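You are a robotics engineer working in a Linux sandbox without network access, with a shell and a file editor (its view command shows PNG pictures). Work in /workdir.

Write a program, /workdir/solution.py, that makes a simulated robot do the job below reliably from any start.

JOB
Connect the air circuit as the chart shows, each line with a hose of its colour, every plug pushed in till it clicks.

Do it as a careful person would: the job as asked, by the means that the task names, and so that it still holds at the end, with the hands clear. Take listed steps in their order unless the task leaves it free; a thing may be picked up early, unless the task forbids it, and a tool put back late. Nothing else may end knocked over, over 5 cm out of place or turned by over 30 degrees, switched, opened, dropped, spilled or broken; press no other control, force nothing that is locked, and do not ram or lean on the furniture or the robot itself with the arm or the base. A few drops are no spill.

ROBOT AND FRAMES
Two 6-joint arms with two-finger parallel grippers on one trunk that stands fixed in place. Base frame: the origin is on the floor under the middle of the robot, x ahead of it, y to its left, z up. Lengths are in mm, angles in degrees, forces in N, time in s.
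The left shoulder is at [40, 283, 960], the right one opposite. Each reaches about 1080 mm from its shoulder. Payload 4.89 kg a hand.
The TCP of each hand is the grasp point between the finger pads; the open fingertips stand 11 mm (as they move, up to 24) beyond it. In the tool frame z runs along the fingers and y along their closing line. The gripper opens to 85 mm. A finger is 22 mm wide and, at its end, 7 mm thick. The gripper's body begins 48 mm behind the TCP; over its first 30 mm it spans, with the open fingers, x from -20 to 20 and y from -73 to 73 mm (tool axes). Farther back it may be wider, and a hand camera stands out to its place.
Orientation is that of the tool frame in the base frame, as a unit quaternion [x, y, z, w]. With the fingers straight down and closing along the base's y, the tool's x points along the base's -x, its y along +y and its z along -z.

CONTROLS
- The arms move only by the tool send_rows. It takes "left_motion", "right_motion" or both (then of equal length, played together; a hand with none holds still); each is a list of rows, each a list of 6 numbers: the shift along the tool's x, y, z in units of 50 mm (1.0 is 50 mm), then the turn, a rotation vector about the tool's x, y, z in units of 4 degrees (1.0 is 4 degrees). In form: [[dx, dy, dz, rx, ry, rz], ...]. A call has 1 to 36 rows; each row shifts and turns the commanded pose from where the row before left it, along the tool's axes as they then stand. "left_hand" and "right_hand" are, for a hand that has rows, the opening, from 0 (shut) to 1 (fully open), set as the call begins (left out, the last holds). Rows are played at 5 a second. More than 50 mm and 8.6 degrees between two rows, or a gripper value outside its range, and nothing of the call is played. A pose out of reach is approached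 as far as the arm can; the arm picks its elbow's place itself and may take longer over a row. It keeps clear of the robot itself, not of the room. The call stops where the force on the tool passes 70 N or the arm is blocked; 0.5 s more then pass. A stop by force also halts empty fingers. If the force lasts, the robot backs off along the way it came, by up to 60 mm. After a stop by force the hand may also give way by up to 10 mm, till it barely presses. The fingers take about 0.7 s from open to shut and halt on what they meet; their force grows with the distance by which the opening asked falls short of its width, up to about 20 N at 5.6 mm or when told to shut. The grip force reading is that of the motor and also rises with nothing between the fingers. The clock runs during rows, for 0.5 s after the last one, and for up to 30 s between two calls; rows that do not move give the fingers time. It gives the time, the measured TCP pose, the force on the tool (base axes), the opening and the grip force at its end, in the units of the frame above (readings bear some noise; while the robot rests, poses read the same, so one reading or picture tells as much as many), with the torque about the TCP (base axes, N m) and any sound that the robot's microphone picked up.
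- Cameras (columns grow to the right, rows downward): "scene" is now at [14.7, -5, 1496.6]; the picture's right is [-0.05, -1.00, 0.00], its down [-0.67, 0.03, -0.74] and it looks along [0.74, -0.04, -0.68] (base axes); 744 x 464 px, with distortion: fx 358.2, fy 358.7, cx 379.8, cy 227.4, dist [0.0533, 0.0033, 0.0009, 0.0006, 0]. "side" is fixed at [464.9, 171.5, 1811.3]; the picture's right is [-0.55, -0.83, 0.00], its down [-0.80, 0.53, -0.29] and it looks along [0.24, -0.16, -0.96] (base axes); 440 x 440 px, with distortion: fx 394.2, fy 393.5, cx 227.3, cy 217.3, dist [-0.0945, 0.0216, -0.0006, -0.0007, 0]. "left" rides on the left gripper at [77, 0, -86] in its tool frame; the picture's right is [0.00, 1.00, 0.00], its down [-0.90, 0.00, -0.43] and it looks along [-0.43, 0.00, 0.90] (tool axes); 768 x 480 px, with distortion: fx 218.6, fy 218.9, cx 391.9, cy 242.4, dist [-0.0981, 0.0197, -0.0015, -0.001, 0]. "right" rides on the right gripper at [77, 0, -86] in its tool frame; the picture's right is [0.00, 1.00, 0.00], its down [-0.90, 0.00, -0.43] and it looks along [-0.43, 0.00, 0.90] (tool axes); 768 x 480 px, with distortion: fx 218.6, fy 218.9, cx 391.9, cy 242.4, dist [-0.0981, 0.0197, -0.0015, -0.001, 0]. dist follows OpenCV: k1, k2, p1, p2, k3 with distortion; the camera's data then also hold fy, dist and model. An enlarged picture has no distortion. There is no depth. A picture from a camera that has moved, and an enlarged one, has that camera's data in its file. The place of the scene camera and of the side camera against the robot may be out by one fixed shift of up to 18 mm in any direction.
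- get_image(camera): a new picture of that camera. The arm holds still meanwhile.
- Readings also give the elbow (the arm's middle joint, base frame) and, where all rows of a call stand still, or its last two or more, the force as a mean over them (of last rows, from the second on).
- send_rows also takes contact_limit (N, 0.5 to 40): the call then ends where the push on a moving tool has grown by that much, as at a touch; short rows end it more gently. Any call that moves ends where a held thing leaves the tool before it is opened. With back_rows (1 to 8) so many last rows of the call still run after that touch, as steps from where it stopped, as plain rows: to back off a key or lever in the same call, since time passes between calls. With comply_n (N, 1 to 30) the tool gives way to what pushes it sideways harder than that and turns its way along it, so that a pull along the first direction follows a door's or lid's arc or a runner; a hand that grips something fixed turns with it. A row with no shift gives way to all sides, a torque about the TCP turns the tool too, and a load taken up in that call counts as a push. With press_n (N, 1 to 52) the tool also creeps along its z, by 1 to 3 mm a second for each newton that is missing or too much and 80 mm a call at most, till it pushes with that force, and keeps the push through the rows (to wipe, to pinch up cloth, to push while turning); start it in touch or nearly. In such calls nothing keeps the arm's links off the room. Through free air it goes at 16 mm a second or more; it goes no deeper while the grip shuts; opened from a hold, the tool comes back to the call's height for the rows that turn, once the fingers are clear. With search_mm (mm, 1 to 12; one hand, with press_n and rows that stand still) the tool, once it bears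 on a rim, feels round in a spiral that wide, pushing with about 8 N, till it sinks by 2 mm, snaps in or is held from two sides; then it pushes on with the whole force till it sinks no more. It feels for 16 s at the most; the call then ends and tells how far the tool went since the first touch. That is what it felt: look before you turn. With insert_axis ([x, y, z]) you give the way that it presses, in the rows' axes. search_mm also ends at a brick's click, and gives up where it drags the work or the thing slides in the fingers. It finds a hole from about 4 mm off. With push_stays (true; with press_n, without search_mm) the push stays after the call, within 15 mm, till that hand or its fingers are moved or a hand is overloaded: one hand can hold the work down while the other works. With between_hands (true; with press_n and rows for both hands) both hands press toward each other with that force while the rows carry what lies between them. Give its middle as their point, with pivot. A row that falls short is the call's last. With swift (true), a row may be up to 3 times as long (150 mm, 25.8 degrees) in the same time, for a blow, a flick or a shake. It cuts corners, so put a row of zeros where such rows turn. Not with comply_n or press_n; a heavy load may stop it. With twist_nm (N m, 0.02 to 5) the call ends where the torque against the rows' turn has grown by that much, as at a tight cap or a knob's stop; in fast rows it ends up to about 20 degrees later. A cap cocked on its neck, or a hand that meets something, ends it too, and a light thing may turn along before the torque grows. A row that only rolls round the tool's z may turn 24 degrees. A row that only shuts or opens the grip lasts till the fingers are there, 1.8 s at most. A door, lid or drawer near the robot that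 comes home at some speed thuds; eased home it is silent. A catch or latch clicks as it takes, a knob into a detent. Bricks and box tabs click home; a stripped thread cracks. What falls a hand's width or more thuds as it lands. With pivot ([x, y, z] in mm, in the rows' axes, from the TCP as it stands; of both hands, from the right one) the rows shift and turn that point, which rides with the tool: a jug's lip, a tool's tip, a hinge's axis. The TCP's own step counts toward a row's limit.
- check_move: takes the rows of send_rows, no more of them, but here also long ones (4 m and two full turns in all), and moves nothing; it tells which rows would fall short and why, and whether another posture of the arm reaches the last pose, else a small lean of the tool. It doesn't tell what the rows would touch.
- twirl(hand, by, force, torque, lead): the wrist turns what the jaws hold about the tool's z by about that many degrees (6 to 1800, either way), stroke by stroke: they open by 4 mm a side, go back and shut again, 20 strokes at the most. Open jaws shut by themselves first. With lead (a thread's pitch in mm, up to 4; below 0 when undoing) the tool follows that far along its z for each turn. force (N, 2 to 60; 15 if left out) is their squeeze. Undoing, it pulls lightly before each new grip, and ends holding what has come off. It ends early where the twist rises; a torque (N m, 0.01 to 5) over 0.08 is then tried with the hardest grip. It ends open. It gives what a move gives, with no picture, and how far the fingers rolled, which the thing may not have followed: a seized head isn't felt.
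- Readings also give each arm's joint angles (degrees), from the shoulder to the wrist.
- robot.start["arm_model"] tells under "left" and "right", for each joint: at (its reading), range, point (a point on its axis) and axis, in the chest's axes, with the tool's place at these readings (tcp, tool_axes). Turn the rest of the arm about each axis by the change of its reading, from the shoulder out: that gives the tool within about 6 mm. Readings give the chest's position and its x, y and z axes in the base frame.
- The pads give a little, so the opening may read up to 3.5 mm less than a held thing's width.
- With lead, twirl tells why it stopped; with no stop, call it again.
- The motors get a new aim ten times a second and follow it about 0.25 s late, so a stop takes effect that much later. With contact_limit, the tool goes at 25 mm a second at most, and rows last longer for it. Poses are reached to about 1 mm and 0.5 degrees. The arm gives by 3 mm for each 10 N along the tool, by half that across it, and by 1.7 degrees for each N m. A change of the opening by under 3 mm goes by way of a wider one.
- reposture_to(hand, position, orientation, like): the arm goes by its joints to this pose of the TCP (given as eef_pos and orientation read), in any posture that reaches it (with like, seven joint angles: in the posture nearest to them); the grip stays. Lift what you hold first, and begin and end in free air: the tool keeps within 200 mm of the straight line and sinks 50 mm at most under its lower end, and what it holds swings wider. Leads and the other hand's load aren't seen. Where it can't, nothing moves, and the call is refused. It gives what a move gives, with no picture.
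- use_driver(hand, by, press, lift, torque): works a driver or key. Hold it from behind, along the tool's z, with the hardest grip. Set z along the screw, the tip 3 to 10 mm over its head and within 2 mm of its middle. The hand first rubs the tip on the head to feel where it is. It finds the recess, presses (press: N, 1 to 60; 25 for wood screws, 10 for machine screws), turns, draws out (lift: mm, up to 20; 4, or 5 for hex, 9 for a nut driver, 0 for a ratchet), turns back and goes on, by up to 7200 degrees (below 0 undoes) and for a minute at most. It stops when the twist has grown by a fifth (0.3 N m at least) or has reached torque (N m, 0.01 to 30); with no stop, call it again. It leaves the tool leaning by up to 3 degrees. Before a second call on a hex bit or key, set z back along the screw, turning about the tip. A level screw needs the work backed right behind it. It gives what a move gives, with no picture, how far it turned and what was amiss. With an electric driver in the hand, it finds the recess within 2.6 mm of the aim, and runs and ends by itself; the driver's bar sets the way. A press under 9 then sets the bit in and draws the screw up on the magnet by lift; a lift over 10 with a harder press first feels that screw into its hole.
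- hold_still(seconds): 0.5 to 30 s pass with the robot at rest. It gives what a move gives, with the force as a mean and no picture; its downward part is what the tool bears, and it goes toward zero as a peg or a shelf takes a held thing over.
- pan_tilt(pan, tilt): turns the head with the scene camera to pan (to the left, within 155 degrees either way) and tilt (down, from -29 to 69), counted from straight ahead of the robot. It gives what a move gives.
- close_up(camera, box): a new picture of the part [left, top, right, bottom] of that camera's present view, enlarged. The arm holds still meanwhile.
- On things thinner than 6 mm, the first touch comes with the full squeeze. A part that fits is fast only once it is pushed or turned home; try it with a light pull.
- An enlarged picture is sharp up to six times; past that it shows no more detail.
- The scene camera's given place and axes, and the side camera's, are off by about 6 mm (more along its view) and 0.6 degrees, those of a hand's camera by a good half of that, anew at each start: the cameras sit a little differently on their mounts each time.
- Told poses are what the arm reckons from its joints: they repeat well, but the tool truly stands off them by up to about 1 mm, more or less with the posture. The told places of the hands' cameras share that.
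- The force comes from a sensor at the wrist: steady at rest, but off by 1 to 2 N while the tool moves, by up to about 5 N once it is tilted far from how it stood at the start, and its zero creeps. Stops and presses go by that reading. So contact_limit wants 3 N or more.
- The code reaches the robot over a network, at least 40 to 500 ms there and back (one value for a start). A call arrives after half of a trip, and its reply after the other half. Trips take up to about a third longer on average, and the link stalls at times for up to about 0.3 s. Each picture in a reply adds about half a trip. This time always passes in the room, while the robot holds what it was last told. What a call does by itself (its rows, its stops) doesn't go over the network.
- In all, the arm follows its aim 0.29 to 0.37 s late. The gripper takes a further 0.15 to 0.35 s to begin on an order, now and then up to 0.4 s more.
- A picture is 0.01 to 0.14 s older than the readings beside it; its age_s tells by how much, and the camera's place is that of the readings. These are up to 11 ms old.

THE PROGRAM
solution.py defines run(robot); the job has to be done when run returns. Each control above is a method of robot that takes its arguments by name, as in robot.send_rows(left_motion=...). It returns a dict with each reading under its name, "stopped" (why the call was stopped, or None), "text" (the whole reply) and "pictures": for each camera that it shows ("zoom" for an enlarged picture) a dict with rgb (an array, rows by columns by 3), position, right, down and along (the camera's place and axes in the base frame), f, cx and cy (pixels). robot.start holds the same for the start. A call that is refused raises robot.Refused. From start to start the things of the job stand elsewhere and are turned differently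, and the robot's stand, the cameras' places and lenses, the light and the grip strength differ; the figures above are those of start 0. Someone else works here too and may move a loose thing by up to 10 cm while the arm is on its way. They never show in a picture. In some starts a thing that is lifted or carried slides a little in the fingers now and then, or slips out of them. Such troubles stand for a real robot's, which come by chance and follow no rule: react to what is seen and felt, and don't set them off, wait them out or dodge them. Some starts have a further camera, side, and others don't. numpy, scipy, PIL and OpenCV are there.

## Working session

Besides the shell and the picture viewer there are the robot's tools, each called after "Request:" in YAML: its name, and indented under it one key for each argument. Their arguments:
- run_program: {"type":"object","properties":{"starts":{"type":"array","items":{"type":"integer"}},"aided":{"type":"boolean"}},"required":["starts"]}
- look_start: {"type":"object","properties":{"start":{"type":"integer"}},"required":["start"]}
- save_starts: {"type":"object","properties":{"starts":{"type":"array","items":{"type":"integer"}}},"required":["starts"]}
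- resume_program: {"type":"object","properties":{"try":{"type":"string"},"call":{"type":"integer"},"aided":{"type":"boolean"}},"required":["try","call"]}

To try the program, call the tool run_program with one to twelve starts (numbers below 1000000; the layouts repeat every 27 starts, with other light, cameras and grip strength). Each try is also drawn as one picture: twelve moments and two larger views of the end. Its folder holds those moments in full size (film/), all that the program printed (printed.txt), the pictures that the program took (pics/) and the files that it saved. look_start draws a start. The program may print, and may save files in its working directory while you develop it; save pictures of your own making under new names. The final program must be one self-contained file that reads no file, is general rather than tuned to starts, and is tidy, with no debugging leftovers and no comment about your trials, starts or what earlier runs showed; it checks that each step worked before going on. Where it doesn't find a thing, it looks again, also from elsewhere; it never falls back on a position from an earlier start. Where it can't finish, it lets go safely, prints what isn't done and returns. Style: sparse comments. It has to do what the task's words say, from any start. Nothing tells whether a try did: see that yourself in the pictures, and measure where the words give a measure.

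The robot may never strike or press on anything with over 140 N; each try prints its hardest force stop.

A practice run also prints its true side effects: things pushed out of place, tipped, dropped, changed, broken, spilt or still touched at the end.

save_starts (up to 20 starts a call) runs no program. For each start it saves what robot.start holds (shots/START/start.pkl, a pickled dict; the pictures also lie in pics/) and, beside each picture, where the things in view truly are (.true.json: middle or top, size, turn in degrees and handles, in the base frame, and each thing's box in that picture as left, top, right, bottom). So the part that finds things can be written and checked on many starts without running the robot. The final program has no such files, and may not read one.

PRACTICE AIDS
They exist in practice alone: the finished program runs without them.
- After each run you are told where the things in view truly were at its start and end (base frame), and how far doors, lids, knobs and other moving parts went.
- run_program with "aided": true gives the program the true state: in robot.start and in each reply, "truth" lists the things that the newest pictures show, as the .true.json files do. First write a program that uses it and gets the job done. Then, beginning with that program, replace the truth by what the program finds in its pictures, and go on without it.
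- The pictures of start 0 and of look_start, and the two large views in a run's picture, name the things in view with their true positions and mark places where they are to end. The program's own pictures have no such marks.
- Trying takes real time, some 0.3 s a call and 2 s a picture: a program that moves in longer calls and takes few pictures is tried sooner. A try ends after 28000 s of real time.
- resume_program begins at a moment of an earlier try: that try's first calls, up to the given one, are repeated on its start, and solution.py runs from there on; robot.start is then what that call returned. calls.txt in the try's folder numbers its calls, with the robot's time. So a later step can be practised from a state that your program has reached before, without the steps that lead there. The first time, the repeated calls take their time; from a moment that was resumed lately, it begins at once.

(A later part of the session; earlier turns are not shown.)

```bash
cd /workdir && cat src/b_see.py src/c_arm.py
```

```text
# ---------------------------------------------------------------- chart

def pairings(items):
    """All ways to split the items into pairs; an odd one is left out."""
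    if len(items) < 2:
        yield []
    elif len(items) % 2:
        for item in items:
            yield from pairings([i for i in items if i != item])
    else:
        for other in items[1:]:
            for rest in pairings([i for i in items[1:] if i != other]):
                yield [(items[0], other)] + rest


def chart_stubs(view, inks, scale):
    """Colour, dot and bottom corner of each line that leaves a port's dot downward."""
    grey = blur(view.rgb.max(2), 0.8)
    size = 2 * int(2.6 * scale) + 1
    dark = (grey < 0.5 * np.percentile(grey, 85)).astype(np.uint8)
    dark = cv2.morphologyEx(dark, cv2.MORPH_OPEN, cv2.getStructuringElement(cv2.MORPH_ELLIPSE, (size, size)))
    _, _, stats, centres = cv2.connectedComponentsWithStats(dark)
    ways = heading(np.arange(68, 112.1, 1.0))[:, :2]
    steps = np.arange(8 * scale, 200 * scale)
    stubs = []
    for (_, _, width, height, _), dot in zip(stats[1:], centres[1:]):
        if max(width, height) > 18 * scale:
            continue
        for colour, ink in inks.items():
            runs = np.cumprod(sample(ink, dot + ways[:, None] * steps[:, None]) > 0.5, axis=1).sum(1)
            if runs.max() > 12 * scale:
                way = unit(ways[runs >= runs.max() - 1].mean(0))
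                stubs.append((colour, dot, dot + way * (steps[runs.max() - 1] - 2 * scale)))
    rows = [[s for s in stubs if abs((s[1] - a[1]) @ (unit(b[1] - a[1])[::-1] * (-1, 1))) < 4 * scale]
            for a, b in itertools.combinations(stubs, 2) if abs(b[1][0] - a[1][0]) > 100 * scale]
    return sorted(max(rows, key=len, default=[]), key=lambda stub: stub[1][0])


def read_chart(view, scale):
    """The chart's lines as (colour, left port, right port), or None."""
    pixels = view.rgb.reshape(-1, 3)
    paper = np.median(pixels[pixels.min(1) >= np.percentile(pixels.min(1), 80)], 0)
    inks = {c: (s > 0.3).astype(np.float32) for c, s in colour_scores(view.rgb, paper).items()}
    stubs = chart_stubs(view, inks, scale)
    if len(stubs) != len(PORT_Y):
        return None
    lines = []
    for colour, ink in inks.items():
        ports = [i for i, stub in enumerate(stubs) if stub[0] == colour]
        wide = cv2.dilate(ink, np.ones((5, 1)))
        drawn = {(i, j): sample(wide, np.linspace(stubs[i][2], stubs[j][2], 100)).mean()
                 for i, j in itertools.combinations(ports, 2)}
        best = max(pairings(ports), key=lambda pairs: sum(drawn[p] for p in pairs))
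        if len(ports) % 2 or any(drawn[p] < 0.6 for p in best):
            return None
        lines += [(colour, i, j) for i, j in best]
    return lines


# ---------------------------------------------------------------- hoses and plugs

# Boxes (x, x, y, y, z, z) in the rail frame.
VALVE_BOX = (17, 76, -87, 87, -23, 23)
ROD_BOX = (24, 62, -365, -272, -23, 16)
RAIL_BOXES = np.array([(8, 110, -368, 368, -38, -21), (17, 86, 257, 343, -23, 38), (17, 70, 127, 213, -23, 23),
                       VALVE_BOX, (17, 66, -274, -126, -23, 23), ROD_BOX]
                      + [(0, 17, y - 9, y + 9, -9, 9) for y in PORT_Y], float)
BENCH = (-272, 140, -630, 670)


def box_corners(box):
    return lattice(box[:2], box[2:4], box[4:])


@dataclass(eq=False)
class Plug:
    colour: str
    pos: np.ndarray
    yaw: float
    pitch: float = 0.0
    port: int = None
    score: float = 0.0

    def at(self, along):
        return self.pos + np.multiply.outer(along, turn(self.yaw, self.pitch)[:, 0])

    def pose(self):
        return np.r_[self.pos, self.yaw, self.pitch]


@dataclass(eq=False)
class Hose:
    """Its plugs (one only where the other is hidden), and its middle line from the first."""
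    colour: str
    ends: list
    line: np.ndarray
    covered: int = 0

    @property
    def ports(self):
        return [plug.port for plug in self.ends if plug.port is not None]

    def yaw_at(self, index):
        return yaw_of(self.line[min(index + 3, len(self.line) - 1)] - self.line[max(index - 3, 0)])


def seated_plug(rail, port, colour):
    return Plug(colour, rail.port(port, -COLLAR_END), rail.yaw, port=port)


def sleeve_outline(view, near):
    """The edges of a sleeve's colour, for poses close to the given one."""
    behind = (view.pos - near[:3]) @ turn(near[3], near[4])[:, 0] < -60

    def outline(x):
        axes = turn(x[3], x[4])
        rims = [cylinder_rim(view, x[:3], axes, SLEEVE_RADIUS, -SLEEVE_HALF, SLEEVE_HALF)]
        if behind:
            eye = (view.pos - x[:3]) @ axes
            a = np.arctan2(eye[2], eye[1]) + np.linspace(-1.2, 1.2, 12)
            spokes = np.c_[0 * a, np.cos(a), np.sin(a)] @ axes.T
            face = x[:3] - SLEEVE_HALF * axes[:, 0]
            rims.append(rim(view, face + BOOT_RADIUS * spokes, np.cross(spokes, axes[:, 0]), face + 7 * spokes))
        return join_rims(rims)
    return outline


class Sight:
    """A view of the bench, split into the hoses' colours."""

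    def __init__(self, view, rail, grey=None):
        self.view, self.rail = view, rail
        if grey is None:
            spots = rail.world(lattice(np.arange(-270, 0, 6), np.arange(-600, 600, 6), [-PORT_HEIGHT]))
            seen = spots[view.shows(spots)]
            u = view.project(seen if len(seen) else spots).astype(int)
            colours = view.rgb[np.clip(u[:, 1], 0, len(view.rgb) - 1), np.clip(u[:, 0], 0, view.rgb.shape[1] - 1)]
            light = colours.min(1)
            grey = np.median(colours[light >= np.percentile(light, 50)], 0) + 1.0
        self.grey = grey
        self.light = blur(view.rgb.max(2), 0.8) / grey.max()
        self.scores = colour_scores(view.rgb, grey)
        pixels = lattice(*(np.arange(0, n, 4) for n in view.rgb.shape[:2]))[:, ::-1]
        x, y, _ = rail.local(view.at_height(pixels, rail.table + 3)).T
        back = np.where(np.abs(y) < 400, 75, BENCH[1])
        bench = (x > BENCH[0]) & (x < back) & (y > BENCH[2]) & (y < BENCH[3])
        bench = cv2.resize(bench.reshape((len(view.rgb) + 3) // 4, -1).astype(np.float32), view.rgb.shape[1::-1])
        gloss = np.ones((2 * int(view.f[0] / (view.pos[2] - rail.table) * 0.55) + 1,) * 2)
        self.own = {c: bench * cv2.morphologyEx(np.clip((s - 0.2) / 0.2, 0, 1), cv2.MORPH_CLOSE, gloss)
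                    for c, s in self.scores.items()}
        self.own["blue"][view.cover(rail.world(box_corners(VALVE_BOX)))] = 0
        self.own["red"][view.cover(rail.world(box_corners(ROD_BOX)))] = 0
        self.any = np.maximum.reduce(list(self.own.values()))

    def plug_scores(self, colour, centres, yaws):
        """How much the picture looks like a plug at each of these poses."""
        axis = heading(yaws)
        across = unit(np.cross(axis, centres - self.view.pos))
        crest = np.cross(axis, across)

        def mean(image, along, side, up):
            spots = lattice(along, side, up)
            points = centres[:, None] + spots @ np.stack([axis, across, crest], 1)
            return sample(image, self.view.project(points)).mean(1)

        own = self.own[colour]
        boot = mean(own, [-15, -17.5], [0], [4]) + np.clip(mean(self.light, [-15, -17.5], [-1.5, 1.5], [4]), 0.3, 0.9)
        return (mean(own, [-10, -5, 0, 5, 10], [-5, 0, 5], [4.5]) - 0.6 * mean(own, [-8, 0, 8], [-10, 10], [0])
                - 0.4 * (boot - 0.3) - 0.3 * mean(own, [15, 20, 25], [0], [6])
                + 0.25 * mean(own, [-25, -29, -33], [0], [1.5]))

    def shows_seated(self, plug):
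        return sample(self.own[plug.colour], self.view.project(plug.at([-9, -6, -3]) + 4 * UP)).mean() > 0.5

    def sleeve_shot(self, colour, plug):
        return self.scores[colour], sleeve_outline(self.view, plug.pose())

    def find_plugs(self, colour, z):
        """Loose plugs of this colour, taken to lie at height z; the clearest first."""
        depth = cv2.distanceTransform((self.own[colour] > 0.5).astype(np.uint8), cv2.DIST_L2, 5)
        rows, columns = np.nonzero((depth > 2) & (depth > cv2.dilate(depth, np.ones((5, 5))) - 0.8))
        places = self.view.at_height(np.c_[columns, rows], z)
        width = depth[rows, columns] / self.view.scale(places)
        keep = (width > 4.2) & (width < 13)
        places = places[keep][np.argsort(-width[keep])]
        trials = lattice(np.arange(-10, 11, 2.5), [-2, 0, 2], np.arange(0, 360, 10))
        found = []
        for _ in range(30):
            if not len(places):
                break
            yaws = trials[:, 2]
            centres = places[0] + trials[:, :1] * heading(yaws) + trials[:, 1:2] * heading(yaws + 90)
            scores = self.plug_scores(colour, centres, yaws)
            k = scores.argmax()
            if scores[k] > 0.7:
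                found.append(Plug(colour, centres[k], float(yaws[k]), score=float(scores[k])))
            places = places[np.linalg.norm(places - places[0], axis=1) > 10]
        plugs = []
        for plug in sorted(found, key=lambda p: -p.score):
            if all(np.linalg.norm(plug.at(np.linspace(-9, 9, 5)) - p.pos, axis=1).min() > 10 for p in plugs):
                reach = self.view.scale(plug.pos) * np.array([3, 2, 1.5])
                x, _ = fit_outline([self.sleeve_shot(colour, plug)], plug.pose(), np.maximum(reach, 2.5),
                                   (5, 5, 0.01, 15, 0.01), 0.04)
                plug.pos, plug.yaw = x[:3], wrap(x[3])
                plugs.append(plug)
        return plugs

    def follow(self, plug, others):
        """Follows the hose that leaves a plug: (cost, line) to each plug it arrives at, and its best loose run."""
        z, step = self.rail.table + HOSE_RADIUS, 5.0

        def outlet(p):
            boot, back = self.view.at_height(self.view.project(p.at([BOOT_END, BOOT_END - 5])), z)
            return boot, yaw_of(back - boot)

        own = blur(self.own[plug.colour], 1.2 * self.view.scale(plug.pos))
        misfit = 1.6 * (1 - own) - 0.9 * (self.any - self.own[plug.colour])
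        goals = {other: outlet(other) for other in others}
        start, yaw = outlet(plug)
        lines, yaws, costs = start[None, None], np.array([yaw]), np.zeros(1)
        bends = np.array([-45, -30, -20, -12, -6, 0, 6, 12, 20, 30, 45.0])
        arrivals, run = {}, lines[0]
        for count in range(1, int(1.4 * HOSE_LENGTH / step)):
            parent = np.repeat(np.arange(len(yaws)), len(bends))
            yaws = (yaws[:, None] + bends).ravel()
            ends = lines[parent, -1] + step * heading(yaws)
            costs = (costs[:, None] + (bends / 32) ** 2).ravel() + sample(misfit, self.view.project(ends))
            order = np.argsort(costs)
            cells = np.c_[ends[order, :2] / 2, yaws[order] / 10].round().astype(int) @ [1, 4099, 4099 ** 2]
            keep = order[np.sort(np.unique(cells, return_index=True)[1])[:250]]
            lines = np.concatenate([lines[parent[keep]], ends[keep, None]], 1)
            yaws, costs = yaws[keep], costs[keep]
            if costs[0] < 2 + 0.45 * count and count * step <= HOSE_LENGTH and sample(own, self.view.project(lines[0, -1:])) > 0.5:
                run = lines[0]
            for other, (boot, back) in goals.items():
                miss = np.linalg.norm(lines[:, -1] - boot, axis=1)
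                total = (costs + (miss / 4) ** 2 + (wrap(yaws - back - 180) / 35) ** 2
                         + ((count * step - HOSE_LENGTH) / 35) ** 2)
                k = total.argmin()
                if miss[k] < 10 and total[k] < arrivals.get(other, (np.inf,))[0]:
                    arrivals[other] = (total[k], lines[k])
        return arrivals, run

    def hose(self, ends, line):
        """A hose from its traced line, raised where it hangs from a port."""
        pixels = self.view.project(line)
        covered = int((sample(self.any - self.own[ends[0].colour], pixels) > 0.6).sum())
        share = np.linspace(0, 1, len(line))
        held = [away for plug, away in zip(ends, (share, 1 - share)) if plug.port is not None]
        z = np.full(len(line), self.rail.table + HOSE_RADIUS)
        if len(held) == 2:
            z = self.rail.origin[2] - LOOP_SAG * np.sin(np.pi * share) ** 2
        elif held:
            z += (PORT_HEIGHT - HOSE_RADIUS) * np.cos(np.minimum(held[0] * len(line) / 46, 1) * np.pi / 2) ** 2
        return Hose(ends[0].colour, list(ends), self.view.at_height(pixels, z[:, None]), covered)

    def find_hoses(self, colour, seated, known=()):
        """The hoses of one colour. Pairs of plugs that lie as they did in known hoses are preferred."""
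        def is_seated(plug):
            return any(np.linalg.norm(self.view.project(plug.pos) - self.view.project(s.pos))
                       < 14 * self.view.scale(s.pos) for s in seated)

        loose = [p for p in self.find_plugs(colour, self.rail.table + SLEEVE_RADIUS) if not is_seated(p)]
        plugs = (list(seated) + loose)[:6]
        traces = {p: self.follow(p, [q for q in plugs if q is not p]) for p in plugs}
        links = []
        for p, q in itertools.combinations(plugs, 2):
            ways = [traces[a][0][b] + ((a, b),) for a, b in ((p, q), (q, p)) if b in traces[a][0]]
            if ways:
                cost, line, ends = min(ways, key=lambda way: way[0])
                for hose in known:
                    same = [any(np.linalg.norm(e.pos - old.pos) < 8 for old in hose.ends) for e in ends]
                    cost -= 6 * all(same)
                links.append((cost - 10 * sum(1.0 if e.port is not None else e.score for e in ends) - 35, line, ends))
        sets = [s for n in range(4) for s in itertools.combinations(links, n)
                if len({e for link in s for e in link[2]}) == 2 * n]
        hoses = [self.hose(ends, line) for _, line, ends in min(sets, key=lambda s: sum(link[0] for link in s))]
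        paired = [e for hose in hoses for e in hose.ends]
        return hoses + [self.hose([p], traces[p][1]) for p in plugs
                        if p not in paired and (p.port is not None or p.score > 0.85)]


def mosaic(views):
    """One picture out of several enlargements from the same camera."""
    f = np.mean([v.f for v in views], 0)
    corners = np.array([(np.array(p) - v.centre) / v.f * f for v in views for p in ((0, 0), v.rgb.shape[1::-1])])
    whole = copy.copy(views[0])
    whole.f, whole.centre = f, -corners.min(0)
    width, height = np.ceil(np.ptp(corners, axis=0)).astype(int)
    whole.rgb = np.zeros((height, width, 3), np.uint8)
    for v in views:
        warp = np.c_[np.diag(f / v.f), whole.centre - v.centre * f / v.f]
        whole.rgb = cv2.warpAffine(v.rgb, warp, (int(width), int(height)), whole.rgb, borderMode=cv2.BORDER_TRANSPARENT)
    return whole


# ---------------------------------------------------------------- arms

STILL = [0.0] * 6
FULL_OPENING = 85.0
HOLD = np.array([0.0, 0.0, 20.0])  # where the fingers hold a sleeve, in the tool frame
LEAN = 15.0


def stance(point, yaw, lean=0.0):
    return np.r_[point, yaw, lean]


def finger_way(yaw, lean):
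    a = np.radians(lean)
    return np.sin(a) * heading(yaw) - np.cos(a) * UP


class Arm:
    """One arm, with its camera and a model of its reach. It is steered by the point that it holds."""

    def __init__(self, link, hand):
        self.link, self.hand = link, hand
        self.side = 1 if hand == "left" else -1
        self.hold = HOLD
        self.stance = np.zeros(5)
        self.sync()
        lens = View(link.last["pictures"][hand])
        self.told = self.lens = lens.placed((lens.pos - self.aim) @ self.aim_axes, self.aim_axes.T @ lens.axes)
        model = link.last["arm_model"][hand]
        p = np.array(model["point"]) + link.last["chest position"]
        normal = np.array(model["axis"][1])
        self.shoulder = np.r_[p[0, :2], p[1, 2]]
        self.offset = (p[5] - p[0]) @ normal
        self.length = sum(np.linalg.norm(np.cross(p[j] - p[i], normal)) for i, j in ((1, 3), (3, 4)))
        self.wrist_link = abs((p[6] - p[5]) @ model["axis"][5])
        self.tool_length = (np.array(model["tcp"]) - model["point"][5]) @ self.aim_axes[:, 2] + HOLD[2]
        self.opening = FULL_OPENING
        self.mouths = {}
        self.lookouts = []

    def read(self, name):
        return np.array(self.link.last[f"{self.hand}_{name}"], float)

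    def pose(self):
        return self.read("eef_pos"), Rotation.from_quat(self.read("orientation")).as_matrix()

    def sync(self):
        self.aim, self.aim_axes = self.pose()
        yaw = self.stance[3] + wrap(yaw_of(self.aim_axes[:, 1]) - 90 - self.stance[3])
        lean = np.degrees(np.arcsin(self.aim_axes[:, 2] @ heading(yaw)))
        self.stance = stance(self.aim + self.aim_axes @ self.hold, yaw, lean)

    def steer_by(self, point):
        self.hold = point
        self.stance[:3] = self.aim + self.aim_axes @ point

    def pan(self, wrist):
        d = wrist - self.shoulder
        return yaw_of(d) - np.degrees(np.arcsin(self.offset / np.maximum(np.hypot(d[..., 0], d[..., 1]), 200)))

    def slack(self, point, yaw, lean=0.0):
        """How far the arm is from being stretched out there."""
        way = finger_way(yaw, lean)
        wrist = point - self.tool_length * way
        normal = heading(self.pan(wrist) + 90)
        joint = wrist - self.offset * normal - self.wrist_link * unit(np.cross(way, normal))
        return self.length - np.linalg.norm(joint - self.shoulder, axis=-1)

    def unwind(self, point, yaw, lean=0.0):
        """The yaw as the wrist takes it there, and the degrees left to the wrist's stop."""
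        pan = self.pan(point - self.tool_length * finger_way(yaw, lean))
        return pan + wrap(yaw - pan), 175 - np.abs(wrap(yaw - pan))

    def rows_to(self, goal, step):
        change = goal - self.stance
        count = int(np.ceil(max(np.linalg.norm(change[:3]) / step, np.linalg.norm(change[3:]) / 7.5, 0.5)))
        rows = []
        for self.stance in np.linspace(self.stance, goal, count + 1)[1:]:
            axes = tool_axes(*self.stance[3:])
            pos = self.stance[:3] - axes @ self.hold
            twist = Rotation.from_matrix(self.aim_axes.T @ axes).as_rotvec(degrees=True)
            rows.append(np.r_[(pos - self.aim) @ self.aim_axes / 50, twist / 4].tolist())
            self.aim, self.aim_axes = pos, axes
        return rows

    def play(self, rows, opening=None, **options):
        """Sends rows; false where they were stopped."""
        if opening is not None and opening != self.opening:
            options[f"{self.hand}_hand"] = float(opening) / FULL_OPENING
            self.opening = opening
        try:
            for i in range(0, len(rows), 36):
                if self.link.call("send_rows", **{f"{self.hand}_motion": rows[i:i + 36]}, **options)["stopped"]:
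                    self.sync()
                    return False
        except Trouble:
            self.sync()
            raise
        return True

    def try_move(self, *stances, step=40.0, rest=0, **options):
        return self.play([row for goal in stances for row in self.rows_to(goal, step)] + [STILL] * rest, **options)

    def move(self, *stances, **options):
        if not self.try_move(*stances, **options):
            raise Trouble(f"the {self.hand} hand was stopped: {self.link.last['stopped']}")

    def settle(self, tolerance=0.35):
        """Takes out what the hand, at rest in free air, is off its aim."""
        goal = self.stance
        for _ in range(3):
            self.sync()
            if np.linalg.norm(goal[:3] - self.stance[:3]) < tolerance and np.abs(goal - self.stance)[3:].max() < 0.5:
                return
            self.move(goal, step=10, rest=3)
        self.sync()
        if np.linalg.norm(goal[:3] - self.stance[:3]) > 3:
            raise Trouble(f"the {self.hand} hand does not reach its place")

    def grip(self, opening):
        self.play([STILL] * 6, opening)
        return self.width()

    def width(self):
        return float(self.read("gripper_width"))

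    def look(self, points, in_tool=False):
        """An enlarged picture of these points from the hand's corrected camera."""
        pos, axes = self.pose()
        pixels = self.lens.project(points if in_tool else (points - pos) @ axes)
        view = self.link.close_up(self.hand, pixels, self.lens)
        if in_tool:
            return view.placed(self.lens.pos, self.lens.axes)
        axes = view.axes @ self.told.axes.T
        return view.placed(view.pos + axes @ (self.lens.pos - self.told.pos), axes @ self.lens.axes)


class Link:
    """The robot, with its latest readings."""

    def __init__(self, robot):
        self.robot, self.last = robot, robot.start
        self.heard = ""

    def call(self, name, **arguments):
        try:
            reply = getattr(self.robot, name)(**arguments)
        except self.robot.Refused as error:
            raise Trouble(f"{name} was refused: {error}") from error
        if "left_eef_pos" in reply:
            self.last = reply
        self.heard += "".join(line for line in reply["text"].splitlines() if line.startswith("heard"))
        return reply

    def picture(self, camera):
        return View(self.call("get_image", camera=camera)["pictures"][camera])

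    def close_up(self, camera, pixels, lens):
        size = np.array(lens.rgb.shape[1::-1])
        low, high = pixels.min(0), pixels.max(0)
        half = size / 2 * np.clip(((high - low) / size).max(), 1 / 6, 0.9)
        middle = np.clip((low + high) / 2, half, size - half)
        box = [int(round(v)) for v in np.r_[middle - half, middle + half]]
        return View(self.call("close_up", camera=camera, box=box)["pictures"]["zoom"])
```

```bash
cd /workdir && cat src/d_plan.py
```

```text
# ---------------------------------------------------------------- planning

PLUG_OPENING, HOSE_OPENING = 21.0, 13.0
RAKE_LEAN = 25.0
SEATED = -COLLAR_END
FULL_LENGTH = HOSE_LENGTH - 2 * BOOT_END
KNEE = -55.0  # where the hose of a seated plug turns aside
FLAT = np.array([1.0, 1.0, 0.0])


@dataclass(eq=False)
class Move:
    """connect: a plug goes to a port. shift, unplug: the grasp is led to a goal. rake, nudge: shut fingers push."""
    kind: str
    cost: float
    arm: Arm
    hose: Hose
    plug: Plug
    grasp: np.ndarray
    goal: np.ndarray = None
    port: int = None

    @property
    def pushes(self):
        return self.kind in ("rake", "nudge")

    @property
    def opening(self):
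        return 0.0 if self.pushes else PLUG_OPENING if self.plug else HOSE_OPENING


@dataclass
class Lays:
    """Ways in which a hose lies or might lie: both plugs (2, n, 3), their yaws (2, n), the line (n, k, 3)."""
    plugs: np.ndarray
    yaws: np.ndarray
    line: np.ndarray
    doubt: float = 0.0


class Clutter:
    """Balls (x, y, z, radius) that are in the way."""

    def __init__(self, parts):
        self.balls = np.vstack([np.zeros((2, 4))] + parts)
        self.tree = cKDTree(self.balls[:, :2])

    def room(self, points):
        return self.tree.query(points[..., :2])[0]

    def finger_gaps(self, points, yaws, lean, opening):
        """The room that is left round a hand that takes something at each of the points."""
        count = len(self.balls) if len(points) < 10 else min(len(self.balls), 24)
        balls = self.balls[self.tree.query(points[:, :2], count)[1]]
        d = (balls[..., :3] - points[:, None]) @ np.stack([heading(yaws), heading(yaws + 90), 0 * points + UP], 2)
        height = d[..., 2] + balls[..., 3] + 4
        along, across = d[..., 0] + d[..., 2] * np.tan(np.radians(lean)), np.abs(d[..., 1])
        wide = opening / 2 + np.interp(height, (6, 8, 38, 46, 50, 95), (7, 13.5, 13.5, 29, 32, 54))
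        thick = np.interp(height, (38, 42, 58, 62), (11, 14, 14, 20))
        fingers = np.maximum(np.maximum(np.abs(along) - thick, across - wide) - balls[..., 3], -3 * height)
        camera = np.maximum(np.maximum(np.abs(along + 70) - 45, across - 30), 80 - 1.5 * lean - height)
        return np.minimum(fingers, camera).min(1)


def ramp(value, low, high):
    return np.clip((value - low) / (high - low), 0, 1)


def span(a, b):
    return np.linalg.norm(a[..., :2] - b[..., :2], axis=-1)


def between(a, b, count):
    return np.linspace(*np.broadcast_arrays(a, b), count, axis=-2)


def plug_balls(plug):
    return np.c_[plug.at([-16, -8, 0, 8, 16, 25]), [5, 7, 7, 7, 6, 4]]


def hose_balls(hose, table):
    """Balls that fill a hose, and how far along it they lie from its first plug."""
    along = 5.0 * np.arange(len(hose.line)) - BOOT_END
    radii = HOSE_RADIUS + 3 * ramp(hose.line[:, 2] - table, 5, 15)
    balls = [np.c_[hose.line, radii]] + [plug_balls(plug) for plug in hose.ends]
    ends = [np.full(6, place) for place in (0, along[-1] - BOOT_END)[:len(hose.ends)]]
    return np.vstack(balls), np.concatenate([along] + ends)


def rail_balls(rail):
    rims = []
    for x0, x1, y0, y1, _, top in RAIL_BOXES:
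        xs, ys = (np.linspace(a, b, int((b - a) / 9) + 2) for a, b in ((x0, x1), (y0, y1)))
        rims += [lattice([x0], ys, [top]), lattice(xs, [y0, y1], [top])]
    points = rail.world(np.vstack(rims))
    return np.c_[points, np.zeros(len(points))]


def trail(ends, start, goals, least, most):
    """Where the end of a hose comes to lie when its start is led to each of the goals, and how far it is pushed."""
    ends, pushed = ends + 0 * goals + 0 * start, 0.0
    for share in np.linspace(0, 1, 14):
        d = (ends - start - share * (goals - start)) * FLAT
        length = np.linalg.norm(d, axis=1) + 1e-6
        change = np.clip(length, least, most) - length
        ends, pushed = ends + d * (change / length)[:, None], pushed + np.maximum(change, 0)
    return ends, pushed


def outward_yaw(rail, port, points):
    """The direction that the hose from this port takes at these points, counted on from its way out."""
    return rail.yaw + 180 + 1.25 * wrap(yaw_of(points - rail.port(port, KNEE)) - rail.yaw - 180)


def push_stance(rail, kind, grasp):
    """Where shut fingers begin: for a rake just behind the hose, for a nudge just over it."""
    x, y, _ = rail.local(grasp[:3])
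    if kind == "rake":
        return stance(rail.world([min(x + 13.5, -5), y, 9.5 - PORT_HEIGHT]), rail.yaw, RAKE_LEAN)
    return stance(rail.world([x, y, 11.5 - PORT_HEIGHT]), grasp[3])


class Planner:
    """Picks the next move. Loose hoses are first laid out of the way, so that no loop comes to lie over them."""

    def __init__(self, job):
        self.job, self.rail = job, job.rail
        self.balls = {hose: hose_balls(hose, self.rail.table) for hose in job.hoses}
        self.fixed = Clutter([rail_balls(self.rail)] + [plug_balls(plug) for plug in job.seated_plugs()])
        self.others = {hose: Clutter([self.balls[other][0] for other in job.hoses if other is not hose])
                       for hose in job.hoses}
        self.loose = [hose for hose in job.hoses if not hose.ports]
        self.begun = [hose for hose in job.hoses if len(hose.ports) == 1 and self.open_ports(hose)]
        self.loops = [ports for _, *ports in job.lines if all(port in job.seated for port in ports)]
        self.lays = {hose: self.lay_of(hose) for hose in self.loose + self.begun}

    def lay_of(self, hose):
        """How the hose lies; the end of its line stands in for a plug that is not seen."""
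        ends = (hose.ends + [Plug(hose.colour, hose.line[-1], hose.yaw_at(len(hose.line) - 1))])[:2]
        yaws = np.array([end.yaw for end in ends], float)
        if hose.ports:
            free = int(ends[0].port is not None)
            line = hose.line[::1 if free else -1]
            turns = np.r_[self.rail.yaw + 180, yaw_of(np.diff(line[::3], axis=0)), yaws[free]]
            yaws[free] = np.unwrap(turns, period=360)[-1]
        return Lays(np.array([[end.pos] for end in ends]), yaws[:, None], hose.line[None])

    def open_ports(self, hose):
        """The ports that a loose plug of this hose may go to, each with the other port of its line."""
        pairs = [pair for colour, *ports in self.job.lines if colour == hose.colour for pair in (ports, ports[::-1])]
        return [(a, b) for a, b in pairs if a not in self.job.seated
                and ([b] == hose.ports if hose.ports else b not in self.job.seated)]

    def around(self, hose, place):
        """All hoses, but for the part of this one round a place along it."""
        balls, along = self.balls[hose]
        return Clutter([self.others[hose].balls, balls[np.abs(along - place) > 42]])

    def place_of(self, hose, end):
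        return end * (5.0 * len(hose.line) - 5 - 2 * BOOT_END)

    # ------------------------------------------------------------ costs

    def crowding(self, points, yaws, lean, opening, clutter, doubt=0.0):
        hard = self.fixed.finger_gaps(points, yaws, lean, opening)
        soft = clutter.finger_gaps(points, yaws, lean, opening)
        cost = np.interp(soft, (-20, -2, 2 + doubt / 4, 8 + doubt), (1500, 700, 100, 0)) + 80 * ramp(hard, 8 + doubt, 0)
        for place in self.job.setbacks:
            cost += 250 * (span(points, place) < 15)
        return np.where(hard < 1.5, np.inf, cost)

    @staticmethod
    def strain(arm, points, yaws, lean):
        """The cost of reaching these poses; the yaws count as they are wound."""
        slack = arm.slack(points, yaws, lean)
        wound, room = arm.unwind(points, yaws, lean)
        across = ramp(-arm.side * points[..., 1], 0, 300)
        cost = 40 * ramp(slack, 80, 20) + 30 * ramp(room, 25, 4) + 20 * across
        return np.where((slack < 20) | (room < 4) | (np.abs(wound - yaws) > 1), np.inf, cost)

    def brink(self, points, spare=0.0):
        """The cost of lying at the bench's edge, on the rail or far back."""
        x, y, _ = np.moveaxis(self.rail.local(points), -1, 0)
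        off_rail = np.maximum(18 - x, np.abs(y) - 360)
        margin = np.min([x - BENCH[0], 70 - x, y - BENCH[2] - 25, BENCH[3] - 25 - y, off_rail], 0)
        return 500 * ramp(margin + spare, 32, -10)

    def sweep(self, hose, starts, ends):
        """The cost of drawing a plug over the bench, through other hoses."""
        touch = ramp(self.others[hose].room(between(starts, ends, 9)[:, 1:]), 22, 8).mean(1)
        return np.minimum(touch * span(starts, ends), 80)

    def intrusion(self, lays, ports):
        """How much a loose hose lies where the loop between these ports does; 1 and more within it."""
        middle, half = PORT_Y[ports].mean(), np.ptp(PORT_Y[ports]) / 2
        depth, corner = 35 + 0.87 * np.sqrt(max(HOSE_LENGTH ** 2 / 4 - half ** 2, 0)), 55

        def outside(points):
            x, y, _ = np.moveaxis(self.rail.local(points), -1, 0)
            a, b = corner - x - depth, corner + np.abs(y - middle) - half - 8
            return np.hypot(np.maximum(a, 0), np.maximum(b, 0)) + np.minimum(np.maximum(a, b), 0) - corner

        line = outside(lays.line)
        touch = np.maximum(ramp(line.min(1), 12 + lays.doubt, -5), ramp(outside(lays.plugs).min(0), 30 + lays.doubt, 5))
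        return touch + ramp(line, 12, -80).mean(1)

    def burial(self, hose, ports):
        return 600 * sum(self.intrusion(self.lays[other], ports)[0] for other in self.loose if other is not hose)

    def disorder(self, hose, lays):
        """The cost of a loose hose's lying where loops go, against other hoses or at the bench's edge."""
        twins = sum(other.colour == hose.colour for other in self.loose) > 1
        areas = [ports for colour, *ports in self.job.lines
                 if colour != hose.colour or twins or any(port in self.job.seated for port in ports)]
        room = self.others[hose].room(np.concatenate([lays.line, lays.plugs.swapaxes(0, 1)], 1))
        return (sum(130 * self.intrusion(lays, ports) for ports in areas)
                + np.maximum(self.brink(lays.plugs).max(0), self.brink(lays.line, 10).max(1))
                + 60 * ramp(room.min(1), 30, 8) + 200 * ramp(room, 36, 10).mean(1))

    def tail_cost(self, hose, points, tails, port, side):
        """What it costs that the other plug comes to lie where it does, once the first is in this port."""
        swing, bend = self.rail.port(port, -260)[None], self.rail.port(port, -100)[None]
        rests = trail(trail(tails, points, swing, 314, 314)[0], swing, bend, 256, 263)[0]
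        squeeze = np.maximum(225 - span(between(points, bend, 6), tails[:, None]).min(1), 0)
        yaws = outward_yaw(self.rail, port, rests)
        aside = side * (self.rail.local(rests)[:, 1] - PORT_Y[port])
        crowding = self.crowding(rests, yaws, LEAN, PLUG_OPENING, self.others[hose], 22)
        return (np.minimum(0.5 * crowding, 350) + self.brink(rests) + self.sweep(hose, tails, rests)
                + 3 * squeeze + 400 * ramp(aside, 170, 0))

    def connections(self, hose, lays, end, clutter):
        """For each arm and port, the costs of connecting this end of the hose."""
        points, yaws = lays.plugs[end], lays.yaws[end]
        base = self.crowding(points, yaws, LEAN, PLUG_OPENING, clutter, lays.doubt)
        if not hose.ports:
            base = base + 900 * len(self.begun) + sum(300 * self.intrusion(lays, ports) for ports in self.loops)
        for port, partner in self.open_ports(hose):
            side = np.sign(PORT_Y[partner] - PORT_Y[port])
            mouth = self.rail.port(port, SEATED)
            cost = base + 0.1 * span(points, mouth) + self.burial(hose, [port, partner])
            if not hose.ports:
                cost = cost + self.tail_cost(hose, points, lays.plugs[1 - end], port, side)
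            for arm in self.job.arms:
                if port not in arm.mouths:
                    continue
                wound = arm.unwind(points, yaws, LEAN)[0]
                if hose.ports:
                    left = yaws - 180 - 180 * side
                    curl = 450 * (np.abs(wound - left) > 180) + np.maximum(np.abs(left) - 130, 0)
                else:
                    curl = 2.5 * np.maximum(np.abs(wound + 90 * side) - 70, 0)
                yield (cost + curl + self.strain(arm, points, wound, LEAN) + 120 * self.job.misses.count((arm, port))
                       + self.strain(arm, mouth, self.rail.yaw, LEAN)), arm, port, wound

    def trouble(self, hose, lays, connections):
        """All that speaks against these lays of a hose, given the costs of connecting it from there."""
        worst = np.full(len(lays.line), 1600.0 if hose.ports else 600.0)
        prospects = np.min([worst] + list(connections), 0)
        return prospects + (self.brink(lays.plugs).max(0) if hose.ports else self.disorder(hose, lays))

    # ------------------------------------------------------------ moves

    def connects(self, hose):
        for end, plug in enumerate(hose.ends):
            if plug.port is None:
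                clutter = self.around(hose, self.place_of(hose, end))
                for cost, arm, port, wound in self.connections(hose, self.lays[hose], end, clutter):
                    yield Move("connect", cost[0] + 400 * (len(hose.ends) < 2), arm, hose, plug,
                               stance(plug.pos, wound[0], LEAN), port=port)

    def resting_places(self):
        spots = lattice(np.arange(BENCH[0] + 37, 30, 20), np.arange(BENCH[2] + 60, BENCH[3] - 50, 30), [0])
        spots = self.rail.world(spots + (SLEEVE_RADIUS - PORT_HEIGHT) * UP)
        return spots[self.fixed.room(spots) > 55]

    def grasps(self, hose):
        """Plug (or None), point, place along the hose, yaw toward its second end and crowding of each grasp."""
        def rated(plug, point, place, yaw):
            opening = PLUG_OPENING if plug else HOSE_OPENING
            cost = self.crowding(point[None], np.array([yaw]), 0, opening, self.around(hose, place))[0]
            return plug, point, place, yaw, cost + 40 * (plug is None)

        found = [rated(plug, plug.pos, self.place_of(hose, end), plug.yaw + 180 * (1 - end))
                 for end, plug in enumerate(hose.ends) if plug.port is None]
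        for first in range(4, len(hose.line) - 4, 9):
            stretch = [rated(None, np.r_[hose.line[i, :2], self.rail.table + 5], 5.0 * i - BOOT_END, hose.yaw_at(i))
                       for i in range(first, min(first + 9, len(hose.line) - 4), 2)]
            found.append(min(stretch, key=lambda grasp: grasp[4]))
        return [grasp for grasp in found if grasp[4] < 500]

    def led(self, hose, point, place, yaw, goals):
        """How the hose lies once this point of it is led to each goal; the hand's turns and the cost of the way."""
        now = self.lays[hose]
        length = max(self.place_of(hose, 1), FULL_LENGTH * (len(hose.ends) < 2 and not hose.ports))
        arcs = np.abs(np.array([0, length]) - place)
        seated = [end for end, plug in enumerate(hose.ends) if plug.port is not None]
        tail = seated[0] if seated else arcs.argmax()
        head = 1 - tail
        plugs, yaws = np.zeros((2, len(goals), 3)), np.zeros((2, len(goals)))
        # A hose that touches another kinks if it is pushed, and winds round it if it is lifted from under it.
        push_cost = 3 + 9 * ramp(self.others[hose].room(hose.line).min(), 25, 10)
        way = between(point, goals, 24)
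        cost = (0.05 * span(point, goals) + 0.5 * self.sweep(hose, point, goals)
                + 200 * ramp(self.fixed.room(way[:, 5:]).min(1), 35, 10))
        if hose.covered:
            cost += 150 + 0.25 * span(point, goals) + 1000 * ramp(self.others[hose].room(way).min(1), 18, 8)

        def drag(end):
            chord = span(now.plugs[end, 0], point)
            plugs[end], pushed = trail(now.plugs[end], point, goals, 0.95 * chord, max(chord, (chord + arcs[end]) / 2))
            yaws[end] = yaw_of(plugs[end] - goals)
            return push_cost * np.maximum(pushed - 15, 0) + self.sweep(hose, now.plugs[end], plugs[end])

        if seated:
            knee, free = self.rail.port(hose.ports[0], KNEE), arcs[tail] + KNEE - SEATED
            reach = span(way, knee)
            cost += 2 * np.maximum(min(0.85 * free, reach[0, 0]) - reach.min(1) - 10, 0)
            cost[reach[:, -1] > free - 15] = np.inf
            plugs[tail], yaws[head] = now.plugs[tail], outward_yaw(self.rail, hose.ports[0], goals)
        else:
            cost += drag(tail)
            yaws[head] = yaws[tail] + 180
        turns = wrap(yaws[head] - yaw - 180 * tail)
        plugs[head] = goals + arcs[head] * heading(yaws[head])
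        if arcs[head] < 190:
            forward = np.maximum(((plugs[head] - now.plugs[head]) * heading(yaws[head])).sum(1), 0)
            cost += ramp(arcs[head], 40, 170) * (0.3 * span(now.plugs[head], plugs[head]) + push_cost / 3 * forward
                                                 + self.sweep(hose, now.plugs[head], plugs[head]))
        else:
            ahead = yaws[head].copy()
            cost += drag(head)
            yaws[head] = ahead + wrap(yaws[head] - ahead)
        knots = np.array([0, length / 2 if min(arcs) < 60 else place, length])

        def taut(ends, held):
            middle = (ends[0] + ends[1]) / 2 if min(arcs) < 60 else held
            return np.concatenate([between(ends[0], middle, 8), between(middle, ends[1], 8)], 1)

        indices = (between(knots[:2, None], knots[1:, None], 8).ravel() + BOOT_END) / 5
        bulge = hose.line[np.clip(indices, 0, len(hose.line) - 1).astype(int)] - taut(now.plugs, point[None])
        swing = yaw_of(plugs[1] - plugs[0]) - yaw_of(now.plugs[1] - now.plugs[0])
        line = taut(plugs, goals) + bulge[..., :2] @ np.stack([heading(swing), heading(swing + 90)], 1)
        cost += ramp(arcs[head], 40, 170) * self.brink(between(now.plugs[head], plugs[head], 4)[:, 2:], -25).max(1)
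        return Lays(plugs, yaws, line, 10.0), turns, cost + 0.1 * np.abs(turns)

    def shifts(self, hose, before):
        """For each grasp and arm the best place to lay the hose down; its cost is less what it gains."""
        places = self.resting_places()
        free = [end for end in (0, 1) if end >= len(hose.ends) or hose.ends[end].port is None]
        for plug, point, place, yaw, crowding in self.grasps(hose):
            goals = places[(span(places, point) > 25) & (span(places, point) < (800 if plug else 350))]
            lays, turns, way = self.led(hose, point, place, yaw, goals)
            after = self.trouble(hose, lays, (option[0] for end in free
                                              for option in self.connections(hose, lays, end, self.others[hose])))
            opening = PLUG_OPENING if plug else HOSE_OPENING
            again = sum(span(point, laid) < 50 for laid in self.job.laid)
            way += 0.3 * self.crowding(goals, yaw + turns, 0, opening, self.others[hose])
            for arm, back in itertools.product(self.job.arms, (0, 180)):
                wound = arm.unwind(point, yaw + back)[0]
                if self.fixed.finger_gaps(point[None], wound[None], 0, opening)[0] > 1.5:
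                    cost = crowding + way + self.strain(arm, point, wound, 0) + self.strain(arm, goals, wound + turns, 0)
                    cost = 0.6 * cost + after - before + 150 * again
                    k = cost.argmin()
                    yield Move("shift", cost[k], arm, hose, plug, stance(point, wound), stance(goals[k], wound + turns[k]))

    def push(self, kind, cost, hose, grasp, stroke):
        start = push_stance(self.rail, kind, grasp)
        way, yaws = between(start[:3], start[:3] + stroke, 8), np.full(8, start[3])
        balls = self.others[hose].balls
        cost += self.crowding(way, yaws, start[4], 0, Clutter([balls[balls[:, 2] > self.rail.table + 14]])).max()
        gaps = self.others[hose].finger_gaps(way, yaws, start[4], 0)
        cost += 100 * ramp(gaps[0], 3, -5) + 60 * ramp(gaps.min(), 5, -5)
        for arm in self.job.arms:
            yield Move(kind, cost + self.strain(arm, way, yaws, start[4]).max(), arm, hose, None, grasp,
                       grasp + stance(stroke, 0))

    def rakes(self, hose):
        for i in range(3, len(hose.line) - 3, 2):
            x, y, z = self.rail.local(hose.line[i])
            yaw, from_end = hose.yaw_at(i), 5 * min(i, len(hose.line) - i)
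            if -48 < x < 10 and abs(y) < 380 and z < 12 - PORT_HEIGHT and abs(np.sin(np.radians(yaw))) > 0.7:
                stroke = -(x + 75) * heading(self.rail.yaw)
                squeeze = ramp(self.others[hose].room(hose.line[max(i - 14, 0):i + 15] + stroke), 30, 10).mean()
                cost = 250 + 8 * max(x + 24, 0) + 0.4 * abs(from_end - 40) + 200 * squeeze
                yield from self.push("rake", cost, hose, stance(hose.line[i], yaw), stroke)

    def nudges(self, hose):
        """A plug that lies against another hose is pushed on along its axis, out of its company."""
        for plug in hose.ends:
            stroke = 85 * heading(plug.yaw)
            if plug.port is None and self.others[hose].room(plug.pos) < 22:
                cost = 480 + self.brink(plug.pos + stroke) + 200 * ramp(self.others[hose].room(plug.at(65)), 30, 10)
                for back in (0, 180):
                    yield from self.push("nudge", cost, hose, stance(plug.at(-42), wrap(plug.yaw + back)), stroke)

    def unplugs(self, hose, cost):
        for plug in hose.ends:
            for arm in self.job.arms:
                if plug.port in arm.mouths:
                    move = Move("unplug", cost + 250 * sum(span(plug.pos, place) < 15 for place in self.job.setbacks),
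                                arm, hose, plug, stance(plug.pos, self.rail.yaw, LEAN))
                    move.goal = self.free_spot(move, move.grasp - stance(200 * heading(self.rail.yaw), 0))
                    yield move

    def best_move(self):
        def cheapest(moves, limit, bonus=lambda move: 0):
            return min((move for move in moves if move.cost < limit), key=lambda m: m.cost - bonus(m), default=None)

        hoses = [hose for hose in self.begun + self.loose if self.open_ports(hose)]
        astray = [hose for hose in self.job.hoses if len(hose.ports) == 1 < len(hose.ends) and hose not in hoses]
        connects = [move for hose in hoses for move in self.connects(hose)]
        before = {hose: self.trouble(hose, self.lays[hose], ([move.cost] for move in connects if move.hose is hose))[0]
                  for hose in hoses}
        impatience = 40 * max(self.job.idle - (3 if self.begun else 10), 0)
        last_resorts = [move for hose in self.loose for move in (*self.rakes(hose), *self.nudges(hose))]
        last_resorts += [move for hose in self.begun
                         for move in (*self.rakes(hose), *self.unplugs(hose, 900 - 2 * impatience))]
        return (cheapest([move for hose in astray for move in self.unplugs(hose, 0)], 500)
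                or cheapest(connects, 200 + impatience, lambda m: 0.3 * (before[m.hose] - m.cost) - 40 * min(m.hose.covered, 2))
                or cheapest([move for hose in hoses for move in self.shifts(hose, before[hose])], -40 - impatience)
                or cheapest(connects + last_resorts, np.inf))

    def free_spot(self, move, near):
        """Where to lay down what the hand holds."""
        goals = self.resting_places()
        for plug in move.hose.ends:
            if plug.port is not None and plug is not move.plug:
                knee = self.rail.port(plug.port, KNEE)
                goals = goals[span(goals, knee) < max(span(move.grasp, knee), span(near, knee))]
        yaws = np.full(len(goals), near[3])
        cost = (self.crowding(goals, yaws, near[4], move.opening, self.others[move.hose], 10)
                + self.strain(move.arm, goals, yaws, near[4]) + span(goals, near[:3]))
        return stance(goals[cost.argmin()], *near[3:]) if np.isfinite(cost).any() else move.grasp
```

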